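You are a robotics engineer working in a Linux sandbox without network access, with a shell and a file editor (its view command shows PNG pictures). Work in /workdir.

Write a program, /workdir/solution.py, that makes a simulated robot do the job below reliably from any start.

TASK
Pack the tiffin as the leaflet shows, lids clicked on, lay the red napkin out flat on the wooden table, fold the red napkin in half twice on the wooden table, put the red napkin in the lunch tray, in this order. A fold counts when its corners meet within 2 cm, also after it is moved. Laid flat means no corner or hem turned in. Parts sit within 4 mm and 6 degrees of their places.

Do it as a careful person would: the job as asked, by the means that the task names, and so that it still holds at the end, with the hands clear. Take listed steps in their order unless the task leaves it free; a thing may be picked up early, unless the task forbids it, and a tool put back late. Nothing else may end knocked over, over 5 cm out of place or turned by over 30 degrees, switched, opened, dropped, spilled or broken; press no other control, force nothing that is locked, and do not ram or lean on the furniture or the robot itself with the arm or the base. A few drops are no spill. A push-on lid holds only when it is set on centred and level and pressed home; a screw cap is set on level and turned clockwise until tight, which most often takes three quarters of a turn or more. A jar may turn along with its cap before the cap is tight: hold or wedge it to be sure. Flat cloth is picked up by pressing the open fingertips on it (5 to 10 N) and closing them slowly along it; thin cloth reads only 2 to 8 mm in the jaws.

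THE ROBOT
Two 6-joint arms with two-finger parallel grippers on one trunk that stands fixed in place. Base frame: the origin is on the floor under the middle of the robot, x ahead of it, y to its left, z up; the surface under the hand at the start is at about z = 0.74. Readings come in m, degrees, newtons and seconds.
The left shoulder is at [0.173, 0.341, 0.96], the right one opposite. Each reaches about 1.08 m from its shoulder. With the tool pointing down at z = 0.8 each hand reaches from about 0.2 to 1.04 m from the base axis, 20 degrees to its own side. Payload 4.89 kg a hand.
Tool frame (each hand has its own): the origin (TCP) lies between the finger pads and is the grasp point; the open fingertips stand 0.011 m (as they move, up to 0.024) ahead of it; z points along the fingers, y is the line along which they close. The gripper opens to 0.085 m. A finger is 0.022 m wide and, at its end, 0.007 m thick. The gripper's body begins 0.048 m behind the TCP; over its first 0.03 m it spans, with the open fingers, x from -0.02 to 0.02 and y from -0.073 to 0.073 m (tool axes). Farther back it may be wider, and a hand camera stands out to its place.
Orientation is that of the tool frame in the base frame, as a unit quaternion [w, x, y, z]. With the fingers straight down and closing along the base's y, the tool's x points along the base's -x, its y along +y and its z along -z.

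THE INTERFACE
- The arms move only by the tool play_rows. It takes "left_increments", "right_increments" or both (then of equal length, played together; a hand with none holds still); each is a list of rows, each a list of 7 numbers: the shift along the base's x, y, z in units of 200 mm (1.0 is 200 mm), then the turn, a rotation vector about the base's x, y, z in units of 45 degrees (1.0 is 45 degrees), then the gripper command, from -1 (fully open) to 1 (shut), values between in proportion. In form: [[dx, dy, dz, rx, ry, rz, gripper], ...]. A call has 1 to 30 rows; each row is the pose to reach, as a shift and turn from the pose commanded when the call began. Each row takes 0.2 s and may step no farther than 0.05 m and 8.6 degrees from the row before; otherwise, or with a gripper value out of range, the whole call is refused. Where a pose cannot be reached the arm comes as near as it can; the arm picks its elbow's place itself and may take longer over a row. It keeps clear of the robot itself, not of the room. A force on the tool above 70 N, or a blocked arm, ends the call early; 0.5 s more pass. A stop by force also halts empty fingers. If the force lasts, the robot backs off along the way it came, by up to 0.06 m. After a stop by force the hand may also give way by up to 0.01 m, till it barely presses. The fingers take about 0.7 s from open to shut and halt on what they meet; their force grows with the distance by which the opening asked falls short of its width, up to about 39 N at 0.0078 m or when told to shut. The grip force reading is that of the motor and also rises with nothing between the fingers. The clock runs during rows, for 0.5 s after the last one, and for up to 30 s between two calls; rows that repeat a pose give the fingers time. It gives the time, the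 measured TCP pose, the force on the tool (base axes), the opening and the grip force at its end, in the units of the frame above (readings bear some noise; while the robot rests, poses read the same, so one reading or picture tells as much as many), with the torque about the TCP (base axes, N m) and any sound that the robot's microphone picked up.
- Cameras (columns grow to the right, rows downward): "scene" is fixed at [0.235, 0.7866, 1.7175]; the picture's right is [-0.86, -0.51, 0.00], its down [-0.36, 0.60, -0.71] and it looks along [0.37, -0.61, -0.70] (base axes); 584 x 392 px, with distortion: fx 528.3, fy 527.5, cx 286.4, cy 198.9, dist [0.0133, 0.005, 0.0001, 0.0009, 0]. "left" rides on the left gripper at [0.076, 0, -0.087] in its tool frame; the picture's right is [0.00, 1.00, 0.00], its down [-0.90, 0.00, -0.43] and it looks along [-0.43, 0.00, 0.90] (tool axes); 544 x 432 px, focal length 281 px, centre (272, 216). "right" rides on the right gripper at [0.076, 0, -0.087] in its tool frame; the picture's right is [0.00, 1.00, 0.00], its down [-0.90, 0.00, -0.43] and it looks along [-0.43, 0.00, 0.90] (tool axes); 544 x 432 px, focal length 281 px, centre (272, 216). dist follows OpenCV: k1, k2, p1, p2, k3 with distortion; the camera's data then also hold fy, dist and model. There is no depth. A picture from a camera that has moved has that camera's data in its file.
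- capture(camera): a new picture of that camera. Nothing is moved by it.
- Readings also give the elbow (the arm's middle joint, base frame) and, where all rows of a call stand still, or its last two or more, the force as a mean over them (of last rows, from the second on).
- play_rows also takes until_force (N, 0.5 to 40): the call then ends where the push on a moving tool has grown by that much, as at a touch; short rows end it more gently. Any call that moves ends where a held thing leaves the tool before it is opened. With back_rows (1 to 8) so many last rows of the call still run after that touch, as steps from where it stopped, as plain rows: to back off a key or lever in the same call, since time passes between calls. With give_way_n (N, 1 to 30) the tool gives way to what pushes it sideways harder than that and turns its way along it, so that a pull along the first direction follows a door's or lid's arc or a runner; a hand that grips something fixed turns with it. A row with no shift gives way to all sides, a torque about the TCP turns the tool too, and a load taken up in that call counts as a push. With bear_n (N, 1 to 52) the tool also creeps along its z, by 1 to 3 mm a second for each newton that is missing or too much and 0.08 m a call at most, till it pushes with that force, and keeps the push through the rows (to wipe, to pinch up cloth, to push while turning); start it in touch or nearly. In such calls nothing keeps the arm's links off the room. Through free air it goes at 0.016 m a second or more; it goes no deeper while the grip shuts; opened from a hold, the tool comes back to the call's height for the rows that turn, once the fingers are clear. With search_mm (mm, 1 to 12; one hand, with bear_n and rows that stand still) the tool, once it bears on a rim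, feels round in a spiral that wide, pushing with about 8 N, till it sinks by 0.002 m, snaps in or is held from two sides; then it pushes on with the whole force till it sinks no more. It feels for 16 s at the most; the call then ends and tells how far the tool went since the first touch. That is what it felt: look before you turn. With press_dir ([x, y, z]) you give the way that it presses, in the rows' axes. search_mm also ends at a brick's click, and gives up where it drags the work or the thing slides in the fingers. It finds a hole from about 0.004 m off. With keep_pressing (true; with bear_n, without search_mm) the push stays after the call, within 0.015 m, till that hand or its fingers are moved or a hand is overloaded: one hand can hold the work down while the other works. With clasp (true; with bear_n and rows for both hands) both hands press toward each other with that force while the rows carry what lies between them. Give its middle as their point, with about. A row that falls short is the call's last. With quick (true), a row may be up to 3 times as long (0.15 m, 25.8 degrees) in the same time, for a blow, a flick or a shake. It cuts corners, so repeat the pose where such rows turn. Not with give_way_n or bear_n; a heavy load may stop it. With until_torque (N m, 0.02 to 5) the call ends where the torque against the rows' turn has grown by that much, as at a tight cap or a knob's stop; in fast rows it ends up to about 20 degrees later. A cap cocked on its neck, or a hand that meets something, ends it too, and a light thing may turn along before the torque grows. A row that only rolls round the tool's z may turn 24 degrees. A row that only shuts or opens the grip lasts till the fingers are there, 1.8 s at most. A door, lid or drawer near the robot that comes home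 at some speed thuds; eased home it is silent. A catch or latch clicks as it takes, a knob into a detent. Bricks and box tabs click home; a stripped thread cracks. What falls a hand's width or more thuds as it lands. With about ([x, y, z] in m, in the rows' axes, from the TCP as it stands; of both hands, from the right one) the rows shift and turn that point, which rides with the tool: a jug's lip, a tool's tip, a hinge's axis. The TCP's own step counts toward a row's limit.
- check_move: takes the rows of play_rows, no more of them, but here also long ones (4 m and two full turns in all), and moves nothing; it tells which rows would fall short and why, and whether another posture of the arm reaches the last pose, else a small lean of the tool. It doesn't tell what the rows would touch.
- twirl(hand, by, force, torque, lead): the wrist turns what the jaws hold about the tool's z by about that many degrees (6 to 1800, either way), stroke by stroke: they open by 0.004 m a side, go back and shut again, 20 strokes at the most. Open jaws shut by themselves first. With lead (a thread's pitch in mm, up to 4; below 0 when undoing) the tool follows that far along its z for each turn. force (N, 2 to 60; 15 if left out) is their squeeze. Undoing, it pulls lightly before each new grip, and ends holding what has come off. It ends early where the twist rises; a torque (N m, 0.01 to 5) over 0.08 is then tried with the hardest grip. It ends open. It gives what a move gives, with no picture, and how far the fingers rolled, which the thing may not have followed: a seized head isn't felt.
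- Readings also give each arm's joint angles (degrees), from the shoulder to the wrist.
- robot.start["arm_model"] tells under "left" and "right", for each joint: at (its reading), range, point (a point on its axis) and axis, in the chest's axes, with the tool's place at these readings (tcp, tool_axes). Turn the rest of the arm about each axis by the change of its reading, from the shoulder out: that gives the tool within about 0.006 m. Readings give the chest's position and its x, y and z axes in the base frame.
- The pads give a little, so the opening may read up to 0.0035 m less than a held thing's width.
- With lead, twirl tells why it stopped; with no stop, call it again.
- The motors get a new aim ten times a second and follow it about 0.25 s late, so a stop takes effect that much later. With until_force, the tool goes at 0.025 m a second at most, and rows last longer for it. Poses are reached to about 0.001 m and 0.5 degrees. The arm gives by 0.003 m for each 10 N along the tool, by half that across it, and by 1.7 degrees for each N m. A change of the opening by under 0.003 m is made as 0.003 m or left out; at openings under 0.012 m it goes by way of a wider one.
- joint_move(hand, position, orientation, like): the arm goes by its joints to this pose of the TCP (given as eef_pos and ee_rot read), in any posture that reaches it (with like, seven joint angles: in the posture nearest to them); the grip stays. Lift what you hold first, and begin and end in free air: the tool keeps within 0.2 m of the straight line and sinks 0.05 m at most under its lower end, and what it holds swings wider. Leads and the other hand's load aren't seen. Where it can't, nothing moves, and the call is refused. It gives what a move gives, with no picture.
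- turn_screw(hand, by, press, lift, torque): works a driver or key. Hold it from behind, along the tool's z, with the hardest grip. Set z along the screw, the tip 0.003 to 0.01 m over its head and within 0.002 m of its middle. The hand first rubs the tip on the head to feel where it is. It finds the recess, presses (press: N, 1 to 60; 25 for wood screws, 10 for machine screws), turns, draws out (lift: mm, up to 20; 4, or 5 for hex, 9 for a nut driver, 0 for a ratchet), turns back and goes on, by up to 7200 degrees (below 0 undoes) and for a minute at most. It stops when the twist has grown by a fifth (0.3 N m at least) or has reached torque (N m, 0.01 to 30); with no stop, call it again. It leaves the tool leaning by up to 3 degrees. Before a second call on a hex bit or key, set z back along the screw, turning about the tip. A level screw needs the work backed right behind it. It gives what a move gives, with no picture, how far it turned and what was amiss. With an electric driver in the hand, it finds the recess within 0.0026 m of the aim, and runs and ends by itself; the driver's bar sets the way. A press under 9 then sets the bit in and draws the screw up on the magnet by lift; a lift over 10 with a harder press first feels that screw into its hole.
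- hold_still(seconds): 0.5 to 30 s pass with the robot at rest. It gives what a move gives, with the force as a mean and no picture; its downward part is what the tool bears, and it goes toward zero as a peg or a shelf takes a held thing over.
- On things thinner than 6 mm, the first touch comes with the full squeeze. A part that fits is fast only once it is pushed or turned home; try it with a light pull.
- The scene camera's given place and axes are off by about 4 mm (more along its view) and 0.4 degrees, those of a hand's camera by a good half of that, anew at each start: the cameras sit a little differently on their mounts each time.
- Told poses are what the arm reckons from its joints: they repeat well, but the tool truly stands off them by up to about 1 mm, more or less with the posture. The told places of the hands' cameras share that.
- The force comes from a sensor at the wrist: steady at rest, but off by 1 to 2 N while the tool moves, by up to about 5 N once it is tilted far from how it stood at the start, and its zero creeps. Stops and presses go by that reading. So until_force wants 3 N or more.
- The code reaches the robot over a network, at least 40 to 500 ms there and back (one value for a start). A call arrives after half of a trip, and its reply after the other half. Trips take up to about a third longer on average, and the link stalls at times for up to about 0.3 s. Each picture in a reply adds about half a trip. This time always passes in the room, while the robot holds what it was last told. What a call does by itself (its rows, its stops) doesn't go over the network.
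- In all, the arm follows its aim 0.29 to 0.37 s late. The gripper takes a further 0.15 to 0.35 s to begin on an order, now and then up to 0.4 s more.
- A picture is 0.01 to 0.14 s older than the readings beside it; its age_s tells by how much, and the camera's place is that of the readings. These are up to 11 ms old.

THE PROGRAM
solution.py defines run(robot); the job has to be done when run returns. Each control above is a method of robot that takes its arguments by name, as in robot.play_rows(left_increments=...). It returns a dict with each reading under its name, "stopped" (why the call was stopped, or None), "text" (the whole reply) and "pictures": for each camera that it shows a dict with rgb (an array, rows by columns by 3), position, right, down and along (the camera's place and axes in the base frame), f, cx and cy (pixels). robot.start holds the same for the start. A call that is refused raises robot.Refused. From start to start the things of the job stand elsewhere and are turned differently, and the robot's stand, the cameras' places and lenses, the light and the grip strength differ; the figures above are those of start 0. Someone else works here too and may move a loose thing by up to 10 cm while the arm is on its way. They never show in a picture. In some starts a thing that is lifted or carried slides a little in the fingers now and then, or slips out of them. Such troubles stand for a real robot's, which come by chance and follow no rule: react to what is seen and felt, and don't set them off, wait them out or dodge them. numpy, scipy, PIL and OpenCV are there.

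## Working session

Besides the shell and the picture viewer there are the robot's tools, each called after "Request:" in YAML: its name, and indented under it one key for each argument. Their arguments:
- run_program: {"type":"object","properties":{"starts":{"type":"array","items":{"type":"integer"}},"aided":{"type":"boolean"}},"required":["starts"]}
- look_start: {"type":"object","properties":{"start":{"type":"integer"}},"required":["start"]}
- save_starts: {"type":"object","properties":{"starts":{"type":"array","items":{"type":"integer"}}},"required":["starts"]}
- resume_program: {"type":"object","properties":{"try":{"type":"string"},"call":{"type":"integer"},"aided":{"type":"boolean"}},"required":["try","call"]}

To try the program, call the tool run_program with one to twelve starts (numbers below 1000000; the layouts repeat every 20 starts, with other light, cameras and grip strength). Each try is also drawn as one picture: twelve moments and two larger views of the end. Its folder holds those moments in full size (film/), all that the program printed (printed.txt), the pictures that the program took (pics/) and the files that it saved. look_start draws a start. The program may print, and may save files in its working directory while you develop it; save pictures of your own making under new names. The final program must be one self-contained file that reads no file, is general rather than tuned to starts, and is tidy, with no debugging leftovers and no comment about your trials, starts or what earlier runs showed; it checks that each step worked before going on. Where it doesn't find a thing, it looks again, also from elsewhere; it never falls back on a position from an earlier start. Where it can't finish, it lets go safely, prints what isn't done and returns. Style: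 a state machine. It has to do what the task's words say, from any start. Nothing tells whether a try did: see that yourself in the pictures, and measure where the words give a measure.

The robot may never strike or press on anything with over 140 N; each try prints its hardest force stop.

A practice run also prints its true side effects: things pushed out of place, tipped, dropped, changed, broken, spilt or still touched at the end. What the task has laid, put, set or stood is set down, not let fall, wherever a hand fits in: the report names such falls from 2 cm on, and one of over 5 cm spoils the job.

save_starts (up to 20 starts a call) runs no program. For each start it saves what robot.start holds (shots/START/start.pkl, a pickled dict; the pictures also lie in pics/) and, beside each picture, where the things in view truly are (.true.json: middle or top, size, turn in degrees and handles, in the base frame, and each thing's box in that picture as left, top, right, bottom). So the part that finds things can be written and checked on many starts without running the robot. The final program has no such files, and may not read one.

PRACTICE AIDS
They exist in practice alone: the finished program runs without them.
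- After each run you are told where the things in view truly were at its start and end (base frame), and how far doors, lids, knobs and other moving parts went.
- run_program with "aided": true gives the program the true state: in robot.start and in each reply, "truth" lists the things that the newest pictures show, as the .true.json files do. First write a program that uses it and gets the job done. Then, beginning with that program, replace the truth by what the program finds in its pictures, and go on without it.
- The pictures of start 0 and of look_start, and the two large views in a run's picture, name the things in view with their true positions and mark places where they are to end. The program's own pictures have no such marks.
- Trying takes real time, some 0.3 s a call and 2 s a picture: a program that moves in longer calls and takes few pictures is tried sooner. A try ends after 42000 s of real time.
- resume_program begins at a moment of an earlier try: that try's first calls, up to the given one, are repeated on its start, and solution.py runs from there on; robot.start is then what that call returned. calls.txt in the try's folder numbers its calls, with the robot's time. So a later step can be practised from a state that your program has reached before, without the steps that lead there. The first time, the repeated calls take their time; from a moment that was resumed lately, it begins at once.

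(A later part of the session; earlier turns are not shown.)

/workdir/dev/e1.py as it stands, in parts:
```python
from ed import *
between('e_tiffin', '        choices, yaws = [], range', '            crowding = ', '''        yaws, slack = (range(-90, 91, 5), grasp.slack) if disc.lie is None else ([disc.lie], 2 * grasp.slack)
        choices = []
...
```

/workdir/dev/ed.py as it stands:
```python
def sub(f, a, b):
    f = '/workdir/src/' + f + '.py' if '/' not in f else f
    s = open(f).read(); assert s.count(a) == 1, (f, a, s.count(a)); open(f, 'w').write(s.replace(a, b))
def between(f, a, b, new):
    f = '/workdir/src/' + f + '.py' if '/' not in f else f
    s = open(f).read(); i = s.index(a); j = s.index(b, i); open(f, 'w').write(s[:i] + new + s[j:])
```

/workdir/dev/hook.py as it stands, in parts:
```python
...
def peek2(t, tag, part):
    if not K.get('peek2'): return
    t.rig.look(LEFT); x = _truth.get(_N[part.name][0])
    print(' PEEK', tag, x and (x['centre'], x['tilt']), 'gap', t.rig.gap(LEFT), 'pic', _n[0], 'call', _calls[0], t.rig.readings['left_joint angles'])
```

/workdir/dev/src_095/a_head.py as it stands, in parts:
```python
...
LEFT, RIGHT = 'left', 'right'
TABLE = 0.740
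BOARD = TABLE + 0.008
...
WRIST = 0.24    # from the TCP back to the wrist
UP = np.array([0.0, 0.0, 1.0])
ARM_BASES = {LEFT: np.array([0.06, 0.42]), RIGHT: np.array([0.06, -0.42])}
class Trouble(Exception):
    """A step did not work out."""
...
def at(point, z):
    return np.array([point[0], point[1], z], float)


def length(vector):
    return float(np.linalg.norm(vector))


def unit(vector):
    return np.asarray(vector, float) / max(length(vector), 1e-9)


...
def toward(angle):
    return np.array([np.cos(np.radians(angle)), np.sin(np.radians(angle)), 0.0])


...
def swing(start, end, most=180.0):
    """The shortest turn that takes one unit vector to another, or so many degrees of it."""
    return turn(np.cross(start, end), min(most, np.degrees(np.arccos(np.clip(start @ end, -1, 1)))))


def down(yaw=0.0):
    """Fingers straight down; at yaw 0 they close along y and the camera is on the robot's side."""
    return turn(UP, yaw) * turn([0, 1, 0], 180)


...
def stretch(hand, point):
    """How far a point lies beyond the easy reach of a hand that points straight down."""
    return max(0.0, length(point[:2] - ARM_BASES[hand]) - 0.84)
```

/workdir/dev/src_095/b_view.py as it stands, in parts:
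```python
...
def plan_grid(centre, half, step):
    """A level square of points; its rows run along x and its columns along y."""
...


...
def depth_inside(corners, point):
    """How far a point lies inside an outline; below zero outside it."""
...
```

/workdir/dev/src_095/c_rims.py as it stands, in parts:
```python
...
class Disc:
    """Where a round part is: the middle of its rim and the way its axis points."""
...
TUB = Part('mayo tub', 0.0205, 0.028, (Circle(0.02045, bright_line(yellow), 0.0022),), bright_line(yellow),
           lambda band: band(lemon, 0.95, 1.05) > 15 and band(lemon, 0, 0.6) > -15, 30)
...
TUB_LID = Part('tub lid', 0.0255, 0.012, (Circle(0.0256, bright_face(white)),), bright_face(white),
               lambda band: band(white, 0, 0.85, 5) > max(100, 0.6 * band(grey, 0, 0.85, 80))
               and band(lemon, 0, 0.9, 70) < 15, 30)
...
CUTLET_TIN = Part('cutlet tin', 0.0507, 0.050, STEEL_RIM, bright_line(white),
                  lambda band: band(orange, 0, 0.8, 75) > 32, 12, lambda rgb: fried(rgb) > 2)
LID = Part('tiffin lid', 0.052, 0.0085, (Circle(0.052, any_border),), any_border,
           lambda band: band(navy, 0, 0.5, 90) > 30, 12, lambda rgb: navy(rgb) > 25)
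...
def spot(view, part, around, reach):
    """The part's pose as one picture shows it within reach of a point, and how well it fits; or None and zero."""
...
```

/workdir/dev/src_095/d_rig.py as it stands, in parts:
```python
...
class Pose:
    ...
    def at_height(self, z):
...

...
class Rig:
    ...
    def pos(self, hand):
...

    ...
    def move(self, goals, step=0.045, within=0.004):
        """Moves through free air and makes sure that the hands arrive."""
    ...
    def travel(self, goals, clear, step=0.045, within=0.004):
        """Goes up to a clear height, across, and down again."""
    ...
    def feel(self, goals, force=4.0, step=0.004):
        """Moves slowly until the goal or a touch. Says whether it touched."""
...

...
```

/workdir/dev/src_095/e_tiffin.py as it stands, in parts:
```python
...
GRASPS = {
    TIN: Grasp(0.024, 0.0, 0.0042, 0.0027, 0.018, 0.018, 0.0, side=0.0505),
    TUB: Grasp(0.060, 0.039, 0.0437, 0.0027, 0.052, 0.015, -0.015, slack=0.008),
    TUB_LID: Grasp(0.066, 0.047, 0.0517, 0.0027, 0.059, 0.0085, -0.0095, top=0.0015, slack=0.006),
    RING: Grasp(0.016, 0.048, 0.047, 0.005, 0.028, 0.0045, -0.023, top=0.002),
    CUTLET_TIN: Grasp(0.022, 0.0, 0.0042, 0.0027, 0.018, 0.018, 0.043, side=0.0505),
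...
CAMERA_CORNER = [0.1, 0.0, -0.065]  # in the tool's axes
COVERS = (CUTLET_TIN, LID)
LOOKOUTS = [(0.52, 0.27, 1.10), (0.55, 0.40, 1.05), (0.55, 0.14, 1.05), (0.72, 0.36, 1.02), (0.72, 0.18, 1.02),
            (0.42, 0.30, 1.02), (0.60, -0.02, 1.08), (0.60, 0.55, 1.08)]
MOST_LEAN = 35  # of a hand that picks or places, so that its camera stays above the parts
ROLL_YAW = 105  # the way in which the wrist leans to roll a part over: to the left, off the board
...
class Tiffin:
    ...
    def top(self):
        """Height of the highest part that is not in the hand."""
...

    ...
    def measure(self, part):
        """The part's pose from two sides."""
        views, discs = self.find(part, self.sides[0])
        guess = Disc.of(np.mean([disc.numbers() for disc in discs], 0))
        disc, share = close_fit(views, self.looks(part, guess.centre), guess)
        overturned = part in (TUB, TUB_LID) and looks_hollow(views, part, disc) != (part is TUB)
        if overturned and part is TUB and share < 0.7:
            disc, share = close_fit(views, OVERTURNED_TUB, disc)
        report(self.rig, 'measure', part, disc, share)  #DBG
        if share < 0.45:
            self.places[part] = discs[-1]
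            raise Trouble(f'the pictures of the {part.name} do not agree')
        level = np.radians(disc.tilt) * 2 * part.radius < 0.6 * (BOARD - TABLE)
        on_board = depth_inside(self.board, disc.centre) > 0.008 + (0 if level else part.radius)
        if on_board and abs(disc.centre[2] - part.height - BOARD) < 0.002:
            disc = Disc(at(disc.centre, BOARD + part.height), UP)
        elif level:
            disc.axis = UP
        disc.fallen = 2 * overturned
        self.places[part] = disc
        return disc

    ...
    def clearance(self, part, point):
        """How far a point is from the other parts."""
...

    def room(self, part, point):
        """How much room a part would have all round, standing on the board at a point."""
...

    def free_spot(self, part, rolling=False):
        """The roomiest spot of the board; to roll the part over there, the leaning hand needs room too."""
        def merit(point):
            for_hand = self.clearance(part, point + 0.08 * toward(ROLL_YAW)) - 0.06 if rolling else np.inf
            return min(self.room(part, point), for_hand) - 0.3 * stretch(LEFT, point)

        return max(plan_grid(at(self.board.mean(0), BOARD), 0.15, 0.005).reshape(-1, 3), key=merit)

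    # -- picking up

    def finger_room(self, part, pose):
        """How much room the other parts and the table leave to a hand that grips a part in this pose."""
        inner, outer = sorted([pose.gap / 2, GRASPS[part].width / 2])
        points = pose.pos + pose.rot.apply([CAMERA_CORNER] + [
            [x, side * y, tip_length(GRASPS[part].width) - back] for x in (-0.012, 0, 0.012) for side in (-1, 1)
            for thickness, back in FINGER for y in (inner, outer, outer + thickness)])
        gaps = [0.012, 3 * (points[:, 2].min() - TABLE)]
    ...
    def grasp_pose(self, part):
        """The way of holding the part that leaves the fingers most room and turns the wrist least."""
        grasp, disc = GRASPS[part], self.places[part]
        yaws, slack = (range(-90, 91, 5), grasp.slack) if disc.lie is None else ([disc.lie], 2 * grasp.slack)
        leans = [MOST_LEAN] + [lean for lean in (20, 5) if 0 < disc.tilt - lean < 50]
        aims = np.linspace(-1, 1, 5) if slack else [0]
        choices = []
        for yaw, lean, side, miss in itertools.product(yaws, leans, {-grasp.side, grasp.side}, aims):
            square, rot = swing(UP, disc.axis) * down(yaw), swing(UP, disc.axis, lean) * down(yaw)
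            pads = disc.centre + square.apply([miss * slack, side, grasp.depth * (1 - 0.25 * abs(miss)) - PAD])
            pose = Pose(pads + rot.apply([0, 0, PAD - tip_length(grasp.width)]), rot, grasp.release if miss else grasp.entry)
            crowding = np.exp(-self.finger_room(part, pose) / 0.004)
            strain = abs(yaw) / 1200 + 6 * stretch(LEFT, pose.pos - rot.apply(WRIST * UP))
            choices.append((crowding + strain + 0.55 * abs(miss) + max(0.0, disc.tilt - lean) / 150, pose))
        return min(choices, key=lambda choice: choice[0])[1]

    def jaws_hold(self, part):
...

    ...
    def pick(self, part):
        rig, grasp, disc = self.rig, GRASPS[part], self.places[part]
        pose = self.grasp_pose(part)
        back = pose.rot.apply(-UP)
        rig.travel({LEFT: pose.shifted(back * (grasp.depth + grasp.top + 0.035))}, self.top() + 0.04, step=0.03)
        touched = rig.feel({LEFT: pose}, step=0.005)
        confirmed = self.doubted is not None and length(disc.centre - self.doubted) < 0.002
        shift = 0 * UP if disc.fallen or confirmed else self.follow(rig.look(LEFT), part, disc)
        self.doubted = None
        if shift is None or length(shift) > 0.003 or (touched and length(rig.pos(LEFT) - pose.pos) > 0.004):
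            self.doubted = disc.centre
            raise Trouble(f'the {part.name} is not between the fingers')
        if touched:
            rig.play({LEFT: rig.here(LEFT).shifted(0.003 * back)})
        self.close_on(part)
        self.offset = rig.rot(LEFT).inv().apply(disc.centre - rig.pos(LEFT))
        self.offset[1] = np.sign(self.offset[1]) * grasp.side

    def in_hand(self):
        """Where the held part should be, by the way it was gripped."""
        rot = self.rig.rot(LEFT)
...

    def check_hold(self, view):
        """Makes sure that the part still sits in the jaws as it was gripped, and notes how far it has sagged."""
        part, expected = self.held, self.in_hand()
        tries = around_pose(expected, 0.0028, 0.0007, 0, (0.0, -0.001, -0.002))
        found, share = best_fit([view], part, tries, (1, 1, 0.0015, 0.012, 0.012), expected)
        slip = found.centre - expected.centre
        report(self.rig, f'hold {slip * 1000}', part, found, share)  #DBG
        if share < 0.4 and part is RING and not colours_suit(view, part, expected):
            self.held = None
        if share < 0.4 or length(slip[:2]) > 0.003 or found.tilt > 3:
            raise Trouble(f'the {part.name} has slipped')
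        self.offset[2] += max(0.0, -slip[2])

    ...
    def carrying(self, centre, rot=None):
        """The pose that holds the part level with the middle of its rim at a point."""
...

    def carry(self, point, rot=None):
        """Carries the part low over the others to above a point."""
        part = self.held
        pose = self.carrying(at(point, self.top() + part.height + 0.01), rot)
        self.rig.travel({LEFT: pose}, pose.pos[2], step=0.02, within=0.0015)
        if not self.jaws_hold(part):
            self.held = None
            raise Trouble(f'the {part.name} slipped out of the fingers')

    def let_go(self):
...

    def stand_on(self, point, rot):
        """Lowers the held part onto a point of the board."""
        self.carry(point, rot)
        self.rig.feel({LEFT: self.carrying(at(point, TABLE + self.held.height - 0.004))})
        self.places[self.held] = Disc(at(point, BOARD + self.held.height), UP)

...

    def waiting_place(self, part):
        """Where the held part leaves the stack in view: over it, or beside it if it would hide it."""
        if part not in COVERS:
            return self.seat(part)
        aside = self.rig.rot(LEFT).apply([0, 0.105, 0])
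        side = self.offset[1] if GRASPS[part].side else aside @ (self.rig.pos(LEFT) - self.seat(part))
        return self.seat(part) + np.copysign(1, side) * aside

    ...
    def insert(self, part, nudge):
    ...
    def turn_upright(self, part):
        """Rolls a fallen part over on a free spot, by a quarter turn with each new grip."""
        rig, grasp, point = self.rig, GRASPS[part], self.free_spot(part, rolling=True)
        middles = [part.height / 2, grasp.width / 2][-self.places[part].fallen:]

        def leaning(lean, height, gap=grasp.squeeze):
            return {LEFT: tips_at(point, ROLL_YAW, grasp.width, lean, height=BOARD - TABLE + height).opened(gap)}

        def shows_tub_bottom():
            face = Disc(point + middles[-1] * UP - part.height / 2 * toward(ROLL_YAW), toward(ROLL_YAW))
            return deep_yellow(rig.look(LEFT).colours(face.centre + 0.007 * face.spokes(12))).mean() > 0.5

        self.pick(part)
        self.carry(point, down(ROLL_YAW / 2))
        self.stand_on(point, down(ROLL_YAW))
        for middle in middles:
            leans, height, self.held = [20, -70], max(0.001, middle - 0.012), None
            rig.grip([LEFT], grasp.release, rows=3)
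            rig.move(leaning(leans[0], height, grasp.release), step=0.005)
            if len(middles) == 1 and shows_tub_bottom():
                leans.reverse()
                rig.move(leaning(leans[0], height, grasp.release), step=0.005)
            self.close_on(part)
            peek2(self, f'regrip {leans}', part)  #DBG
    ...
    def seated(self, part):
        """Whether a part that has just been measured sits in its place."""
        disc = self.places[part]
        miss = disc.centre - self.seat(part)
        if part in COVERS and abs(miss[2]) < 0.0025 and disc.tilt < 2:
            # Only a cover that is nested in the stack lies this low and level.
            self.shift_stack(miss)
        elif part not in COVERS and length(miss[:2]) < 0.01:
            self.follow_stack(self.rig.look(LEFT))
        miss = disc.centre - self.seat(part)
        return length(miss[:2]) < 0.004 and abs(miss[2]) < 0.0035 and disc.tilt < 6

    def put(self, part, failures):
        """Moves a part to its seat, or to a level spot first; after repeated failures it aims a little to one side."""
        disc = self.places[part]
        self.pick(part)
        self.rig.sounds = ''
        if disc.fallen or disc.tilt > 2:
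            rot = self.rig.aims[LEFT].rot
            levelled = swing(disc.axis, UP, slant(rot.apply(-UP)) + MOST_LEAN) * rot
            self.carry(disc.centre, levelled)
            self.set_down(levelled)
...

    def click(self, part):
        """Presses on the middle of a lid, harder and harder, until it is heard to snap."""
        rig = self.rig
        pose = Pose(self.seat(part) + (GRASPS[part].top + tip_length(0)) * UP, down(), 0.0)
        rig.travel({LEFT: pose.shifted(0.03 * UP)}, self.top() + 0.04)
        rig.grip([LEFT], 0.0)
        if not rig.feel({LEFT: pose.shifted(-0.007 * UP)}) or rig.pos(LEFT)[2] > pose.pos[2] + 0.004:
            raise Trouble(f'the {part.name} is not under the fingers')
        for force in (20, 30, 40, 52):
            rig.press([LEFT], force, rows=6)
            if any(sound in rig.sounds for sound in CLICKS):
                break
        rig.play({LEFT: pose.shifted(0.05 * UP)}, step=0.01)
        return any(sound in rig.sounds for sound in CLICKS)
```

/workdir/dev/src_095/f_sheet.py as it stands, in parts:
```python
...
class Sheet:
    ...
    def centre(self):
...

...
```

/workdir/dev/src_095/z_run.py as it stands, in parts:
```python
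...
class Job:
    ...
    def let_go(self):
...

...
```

```bash
cd /workdir && for s in 32 26; do echo == $s; sed -n '/BEGIN/,$p' runs/097_start$s/log.txt | cut -c1-150 | sed -n '/measure mayo/,$p' | head -$([ $s = 32 ] && echo 14 || echo 26); done; sed -n '/BEGIN/,$p' runs/097_start26/log.txt | grep -vE "^      t=|^  pic" | cut -c1-170 | sed -n '8,36p'
```

```text
== 32
  measure mayo tub [476.9 434.  771.4] tilt 17.8 share 0.83 ERR [ 0.2  0.6 -0.9] truetilt 18
 STATE PUT_PART 0 201.0 call 34
      t=203.1 l p=[0.4597, 0.4352, 0.8378] e=[ 0.2 -0.1 -0.4] F=[-0.8, 0.1, 0.1] g=0.0605/0.1    
      t=204.1 l p=[0.4587, 0.4348, 0.826] e=[-0.8 -0.5  0.2] F=[-0.9, -0.3, 0.6] g=0.0605/0.1    
      t=207.0 l p=[0.4751, 0.4341, 0.7783] e=[ 0.4 -0.   0.1] F=[-1.5, -0.3, 0.1] g=0.0605/0.0 {'until_force': 4.0}   
  pic 36 left
  follow [-0.5 -0.3  0.4] mayo tub [476.4 433.7 771.8] tilt 17.9 share 0.83 ERR [-0.3  0.4 -0.5] truetilt 18
      t=209.5 l p=[0.475, 0.434, 0.7783] e=[ 0.3 -0.1  0.1] F=[-1.1, -0.5, 0.0] g=0.0439/18.4    
      t=211.2 l p=[0.4745, 0.434, 0.843] e=[-0.2 -0.1 -0.3] F=[-1.1, -0.2, -0.7] g=0.0389/0.0    row 4 (left hand): the held thing left the tool; the 
      t=212.2 l p=[0.4745, 0.4339, 0.8429] e=[-0.2 -0.2 -0.4] F=[-1.3, -0.6, -0.8] g=0.0389/0.1  thud, thud  
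      t=213.5 l p=[0.4772, 0.4334, 0.8435] e=[ 0.  -0.6  0.2] F=[-0.5, -0.3, 0.0] g=0.0389/0.1    
While putting a part in the tiffin: the mayo tub slipped out of the fingers
      t=215.4 l p=[0.4767, 0.4334, 0.8941] e=[-0.5  0.   0.6] F=[-0.3, -0.4, -1.0] g=0.0389/0.0    
      t=216.3 l p=[0.4766, 0.4334, 0.8939] e=[-0.6  0.   0.4] F=[-0.3, -0.3, -0.9] g=0.0389/0.2    
== 26
  measure mayo tub [478.6 374.6 772.6] tilt 19.4 share 0.75 ERR [ 0.3  0.2 -0.6] truetilt 20
 STATE PUT_PART 0 153.0 call 19
      t=155.5 l p=[0.46, 0.3766, 0.8466] e=[0.3 0.4 0.3] F=[-0.7, -0.7, -0.4] g=0.0596/0.1    
      t=156.7 l p=[0.4598, 0.3767, 0.8263] e=[ 0.1  0.5 -0.2] F=[-0.2, -1.1, 0.4] g=0.0596/0.1    
      t=159.6 l p=[0.4764, 0.3754, 0.7795] e=[0.1 0.6 0.2] F=[-0.7, -1.0, 0.0] g=0.0596/0.1 {'until_force': 4.0}   
  pic 27 left
  follow [-1.4  0.5  1. ] mayo tub [477.3 375.1 773.6] tilt 19.7 share 0.78 ERR [-1.   0.7  0.4] truetilt 20
      t=162.1 l p=[0.4763, 0.3754, 0.7796] e=[0.  0.6 0.3] F=[-0.7, -0.9, 0.0] g=0.044/17.6    
      t=163.8 l p=[0.4759, 0.3754, 0.8517] e=[-0.4  0.6  0. ] F=[-0.9, -1.1, -0.4] g=0.044/16.5    
      t=165.4 l p=[0.4795, 0.3749, 0.852] e=[0.7 0.3 0.3] F=[-0.2, -1.1, -1.1] g=0.044/17.5    
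      t=169.4 l p=[0.7365, 0.2378, 0.8519] e=[-0.2  0.   0.2] F=[-0.5, -0.5, -1.2] g=0.044/17.2    
      t=171.8 l p=[0.7368, 0.2379, 0.8285] e=[ 0.1  0.1 57.1] F=[0.1, -0.4, -0.6] g=0.044/17.4 {'until_force': 4.0}   row 8 (left hand): the force on 
      t=174.3 l p=[0.7367, 0.238, 0.8293] e=[-0.1  0.1  0.8] F=[-0.2, -0.3, -0.4] g=0.0528/0.1    
      t=176.5 l p=[0.7365, 0.2379, 0.8699] e=[ 0.  -0.3  0.6] F=[-0.4, -0.7, -0.3] g=0.0528/0.0    
 STATE FIND_PART 0 176.5 call 30
      t=179.2 l p=[0.7366, 0.2378, 0.8568] e=[0.1 0.  0.8] F=[-0.3, -0.3, -0.1] g=0.0848/0.1    
  pic 28 left
      t=182.7 l p=[0.6965, 0.2382, 1.0206] e=[-0.   0.4  0.6] F=[-0.5, 0.1, -0.3] g=0.0848/0.0    
  pic 29 left
      t=186.5 l p=[0.7559, 0.2388, 0.8547] e=[0.4 0.5 1. ] F=[-0.3, -0.4, -0.9] g=0.0848/0.0    
  pic 30 left
      t=188.6 l p=[0.6358, 0.1911, 0.8593] e=[-0.2 -0.   0.3] F=[-0.2, 0.4, -1.0] g=0.0848/0.1    
  pic 31 left
      t=191.7 l p=[0.5202, 0.2697, 1.1003] e=[ 0.2 -0.3  0.3] F=[-0.5, -0.5, -0.3] g=0.0848/0.0    
  pic 32 left
      t=195.9 l p=[0.7583, 0.2373, 0.855] e=[-0.   0.2  1. ] F=[0.0, -0.8, -0.1] g=0.0848/0.1    
 STATE FIND_PART 0 145.0 call 15
  measure mayo tub [478.6 374.6 772.6] tilt 19.4 share 0.75 ERR [ 0.3  0.2 -0.6] truetilt 20
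 STATE PUT_PART 0 153.0 call 19
  follow [-1.4  0.5  1. ] mayo tub [477.3 375.1 773.6] tilt 19.7 share 0.78 ERR [-1.   0.7  0.4] truetilt 20
 STATE FIND_PART 0 176.5 call 30
While looking at a part: the mayo tub is not to be seen
 STATE SEEK_TUB 0 236.5 call 62
  oblong 33.1 45.0 [749.7 242.1 783.5] 3.5764116977260465 {'name': 'mini mayo tub', 'centre': [0.75, 0.238, 0.77], 'size': [0.044, 0.044, 0.028], 'yaw': -90.0, 'tilt': 90
  oblong 32.0 42.0 [749.6 238.1 763.8] -2.668047176834158e-05 {'name': 'mini mayo tub', 'centre': [0.75, 0.238, 0.77], 'size': [0.044, 0.044, 0.028], 'yaw': -90.0, 'tilt'
  oblong 32.0 42.0 [749.6 238.1 763.8] 0.0 {'name': 'mini mayo tub', 'centre': [0.75, 0.238, 0.77], 'size': [0.044, 0.044, 0.028], 'yaw': -90.0, 'tilt': 90, 'foot_top_z':
 STATE TURN_UPRIGHT 0 250.3 call 74
 STATE FIND_PART 0 293.9 call 93
  measure mayo tub [531.6 343.1 775.5] tilt 0.4 share 1.00 ERR [-0.3  0.2 -0.5] truetilt 0
 STATE PUT_PART 0 301.4 call 97
  follow [-0.2  0.1  0.2] mayo tub [531.5 343.2 776.2] tilt 0.2 share 0.95 ERR [-0.5  0.3  0.2] truetilt 0
  hold [-0.6  0.4  1.1] mayo tub [624.8 219.3 845.3] tilt 0.4 share 0.97 ERR [-1.3  0.3  1.3] truetilt 0
  follow [3.5 3.7 0.4] bottom tin [629.3 223.  794.4] tilt 0.1 share 0.10 ERR [-48.7 -17.    0.4] truetilt 0
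While putting a part in the tiffin: the bottom tin no longer stands where it did
 STATE STAND_TIN 0 329.8 call 111
  measure bottom tin [677.9 240.3 795.2] tilt 0.3 share 0.77 ERR [0.  0.3 1.2] truetilt 0
 STATE FIND_PART 0 342.8 call 119
While looking at a part: the mayo tub is not to be seen
 STATE SEEK_TUB 0 399.9 call 151
  oblong 33.7 45.5 [748.7 239.9 787.1] -3.1798638769874166 {'name': 'mini mayo tub', 'centre': [0.75, 0.235, 0.77], 'size': [0.044, 0.044, 0.028], 'yaw': 80.0, 'tilt': 90
  oblong 33.0 43.2 [749.5 234.9 769.6] -9.46222026477018 {'name': 'mini mayo tub', 'centre': [0.75, 0.235, 0.77], 'size': [0.044, 0.044, 0.028], 'yaw': 80.0, 'tilt': 90, 
  oblong 33.2 43.1 [749.5 234.9 768.8] -9.462356020789734 {'name': 'mini mayo tub', 'centre': [0.75, 0.235, 0.77], 'size': [0.044, 0.044, 0.028], 'yaw': 80.0, 'tilt': 90,
 STATE TURN_UPRIGHT 0 414.8 call 163
 STATE FIND_PART 0 459.3 call 182
  measure mayo tub [531.6 343.3 775.5] tilt 0.5 share 1.00 ERR [-0.3  0.3 -0.5] truetilt 0
```

```bash
cd /workdir/dev && python3 - <<'E'
from ed import *
between('e_tiffin', "    def free_spot(", "    # -- picking up", '''    def free_spot(self, part, rolling=False, blocked=()):
        """The roomiest spot of the board; to roll the part over there, the leaning hand needs room too."""
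        def merit(point):
            for_hand = self.clearance(part, point + 0.08 * toward(ROLL_YAW)) - 0.06 if rolling else np.inf
            from_blocked = [length(point - other) - 0.08 for other in blocked]
            return min(self.room(part, point), for_hand, *from_blocked) - 0.3 * stretch(LEFT, point)

        return max(plan_grid(at(self.board.mean(0), BOARD), 0.15, 0.005).reshape(-1, 3), key=merit)

    def inner_spot(self, part):
        """The nearest spot well inside the board, as far as the part and the fingers have a free way to one."""
        start = self.places[part].centre
        needed = min(self.clearance(part, start) - 0.001, part.radius + 0.025)

        def merit(point):
            barred = any(self.clearance(part, passed) < needed for passed in np.linspace(start, point, 6))
            return min(depth_inside(self.board, point), part.radius + 0.02) - 0.1 * length(point - start) - barred

        return max(plan_grid(start, 0.08, 0.005).reshape(-1, 3), key=merit)

''')
sub('e_tiffin', "        return min(choices, key=lambda choice: choice[0])[1]\n", """        pose = min(choices, key=lambda choice: choice[0])[1]
        wrist = pose.pos - pose.rot.apply(WRIST * UP)
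        too_far = max(0.0, stretch(LEFT, wrist) - 0.05)
        return replace(pose, rot=swing(UP, unit(at(ARM_BASES[LEFT] - wrist[:2], 0)), np.degrees(too_far / WRIST)) * pose.rot)
""")
between('e_tiffin', "    def stand_on(", "    def waiting_place(", '''    def draw_in(self, rot):
        """Brings the held part in from the board's border, low over the board. Gives the spot that it is then over."""
        part, point = self.held, self.inner_spot(self.held)
        pose = self.carrying(at(point, BOARD + part.height + 0.008), rot)
        self.rig.move({LEFT: self.rig.aims[LEFT].at_height(pose.pos[2])}, step=0.01)
        self.rig.move({LEFT: pose}, step=0.012)
        self.check_grip()
        return point

    def lower_onto(self, point):
        """Lowers the held part onto a spot of the board. Says whether nothing was in the way."""
        part, rot = self.held, self.rig.aims[LEFT].rot
        self.rig.feel({LEFT: self.carrying(at(point, TABLE + part.height - 0.004), rot)})
        self.places[part], disc = Disc(at(point, BOARD + part.height), UP), self.in_hand()
        return disc.centre[2] < BOARD + part.height + 0.016 + part.radius * length(disc.axis[:2])

    def stand_on_board(self, rot=None, rolling=False):
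        """Stands the held part on a free spot, or on another if it meets something there. Gives that spot."""
        tried = []
        for _ in range(4):
            tried.append(self.free_spot(self.held, rolling, tried))
            self.carry(tried[-1], rot)
            if self.lower_onto(tried[-1]):
                break
        return tried[-1]

    def set_down(self, rot=None):
        self.stand_on_board(rot)
        self.let_go()

''')
sub('e_tiffin', """        part = self.held
        pose = self.carrying(at(point, self.top() + part.height + 0.01), rot)
        self.rig.travel({LEFT: pose}, pose.pos[2], step=0.02, within=0.0015)
        if not self.jaws_hold(part):
            self.held = None
            raise Trouble(f'the {part.name} slipped out of the fingers')
""", """        pose = self.carrying(at(point, self.top() + self.held.height + 0.01), rot)
        self.rig.travel({LEFT: pose}, pose.pos[2], step=0.02, within=0.0015)
        self.check_grip()
""")
sub('e_tiffin', "    def check_hold(self, view):", """    def check_grip(self):
        part = self.held
        if not self.jaws_hold(part):
            self.held = None
            raise Trouble(f'the {part.name} slipped out of the fingers')

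    def check_hold(self, view):""")
sub('e_tiffin', """        rig, grasp, point = self.rig, GRASPS[part], self.free_spot(part, rolling=True)
        middles = [part.height / 2, grasp.width / 2][-self.places[part].fallen:]
""", """        rig, grasp, disc = self.rig, GRASPS[part], self.places[part]
        middles = [part.height / 2, grasp.width / 2][-disc.fallen:]
        self.pick(part)
        self.carry(disc.centre, down(ROLL_YAW / 2))
        point = self.stand_on_board(down(ROLL_YAW), rolling=True)
""")
sub('e_tiffin', """        self.pick(part)
        self.carry(point, down(ROLL_YAW / 2))
        self.stand_on(point, down(ROLL_YAW))
        for middle""", "        for middle")
between('e_tiffin', "        disc = self.places[part]\n        self.pick(part)\n        self.rig.sounds", "    def click(", '''        disc = self.places[part]
        self.pick(part)
        self.rig.sounds = ''
        lean = self.in_hand().tilt
        askew = disc.fallen or disc.tilt > 2 or lean > 2.5
        levelled = swing(disc.axis, UP, lean + MOST_LEAN) * self.rig.aims[LEFT].rot
        at_border = depth_inside(self.board, disc.centre) < part.radius + 0.01 and self.clearance(part, disc.centre) > part.radius
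        draws_in = at_border and part in TUB_PARTS
        point = self.draw_in(levelled) if draws_in else disc.centre
        if not askew:
            self.insert(part, 0.0013 * toward(137 * failures) * (failures > 2))
        elif draws_in and self.room(part, point) > 0:
            self.lower_onto(point)
            self.let_go()
        else:
            self.set_down(levelled)
            peek2(self, 'left', part)  #DBG

''')
sub('e_tiffin', "COVERS = (CUTLET_TIN, LID)\n", "TUB_PARTS = (TUB, TUB_LID)\nCOVERS = (CUTLET_TIN, LID)\n")
sub('e_tiffin', "overturned = part in (TUB, TUB_LID) and", "overturned = part in TUB_PARTS and")
E
grep -n "def plan_grid" -A8 ../src/b_view.py; grep -n "def depth_inside" -A6 ../src/*.py
```

```text
67:def plan_grid(centre, half, step):
68-    """A level square of points; its rows run along x and its columns along y."""
69-    ticks = np.arange(-half, half + step / 2, step)
70-    return centre + np.stack(np.meshgrid(ticks, ticks, 0.0, indexing='ij'), -1)[:, :, 0]
71-
72-
73-def grey(rgb):
74-    return rgb.mean(-1)
75-
../src/b_view.py:129:def depth_inside(corners, point):
../src/b_view.py-130-    """How far a point lies inside an outline; below zero outside it."""
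../src/b_view.py-131-    return cv2.pointPolygonTest(np.float32(corners)[:, :2].copy(), (float(point[0]), float(point[1])), True)
../src/b_view.py-132-
../src/b_view.py-133-
```

```bash
cd /workdir && ls dev src && cat dev/build.sh && cat dev/shuffle.py && grep -n "stand_on" dev/*.py src/*.py | grep -v solution_ | head -30
```

```text
dev:
_r.py
base.py
build.sh
caps.py
corp.py
crop.py
crops.py
d.sh
data.py
drop.py
e1.py
e2.py
e3.py
e4.py
e5.py
ed.py
f.sh
fall.py
fo.py
g.sh
h_carryover.py
hook.py
keys.txt
kin.py
lab.py
last.sh
mont.py
mounts.pkl
off.py
pics.py
pics.sh
pk.py
probe.py
r239.py
res.py
s.sh
shuffle.py
sol.py
solution_073.py
solution_077.py
solution_087.py
solution_095.py
src_059
src_063
src_072
src_073
src_077
src_087
src_095
sum.py
t.py
t1.py
t10.py
t11.py
t2.py
t3.py
t4.py
t5.py
t6.py
t7.py
t8.py
t9.py
x.py
x_lab.py
y.py

src:
a_head.py
b_view.py
c_rims.py
d_rig.py
e_tiffin.py
f_sheet.py
g_cloth.py
h_napkin.py
z_run.py
#!/bin/bash
# build.sh [run file]: development build;  build.sh final: clean build
cd /workdir
if [ "$1" = final ]; then cat src/*.py | grep -v '#DBG' > solution.py; else cat src/*.py dev/hook.py $1 > solution.py; fi
python3 -m py_compile solution.py && wc -l solution.py; date

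import random
RND = random.SystemRandom()
def setup(i):
    K.update(limit=dict(FIND_TRAY=0))
_run = run
def run(robot):
    job = Job(robot); t = job.tiffin; rig = job.rig
    home = {h: rig.here(h) for h in (LEFT, RIGHT)}
    job.survey(); job.calibrate()
    c = at(t.board.mean(0), BOARD)
    boxes = {TIN: (0.6, -0.14, 0.02, -0.19, 0.0), RING: (0.25, -0.13, 0.03, 0.0, 0.12), LID: (0.2, 0.06, 0.19, 0.03, 0.12), CUTLET_TIN: (0.2, 0.06, 0.19, -0.17, -0.03),
             TUB: (1, -0.18, -0.10, -0.16, 0.135), TUB_LID: (1, -0.175, -0.10, -0.165, 0.135)}
    for part, (p, x0, x1, y0, y1) in boxes.items():
        if RND.random() > p: continue
        for _ in range(300):
            point = c + [RND.uniform(x0, x1), RND.uniform(y0, y1), 0]
            if t.clearance(part, point) - part.radius > 0.018: break
        else: continue
        try:
            t.measure(part); t.pick(part); t.stand_on(point, None); t.let_go(); t.look_from(at(point, 0.95))
            print(' SHUFFLED', part.name, ((point - c) * 1000).round())
        except Trouble as e:
            print(' SHUFFLE TROUBLE', e); job.let_go()
    rig.travel(home, 0.95, within=0.1)
    class R:
        start = rig.readings
        Refused = robot.Refused
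        play_rows, capture, check_move = staticmethod(robot.play_rows), staticmethod(robot.capture), staticmethod(robot.check_move)
    print(' BEGIN')
    _run(R())
dev/shuffle.py:21:            t.measure(part); t.pick(part); t.stand_on(point, None); t.let_go(); t.look_from(at(point, 0.95))
src/e_tiffin.py:392:    def stand_on_board(self, rot=None, rolling=False):
src/e_tiffin.py:403:        self.stand_on_board(rot)
src/e_tiffin.py:470:        point = self.stand_on_board(down(ROLL_YAW), rolling=True)
```

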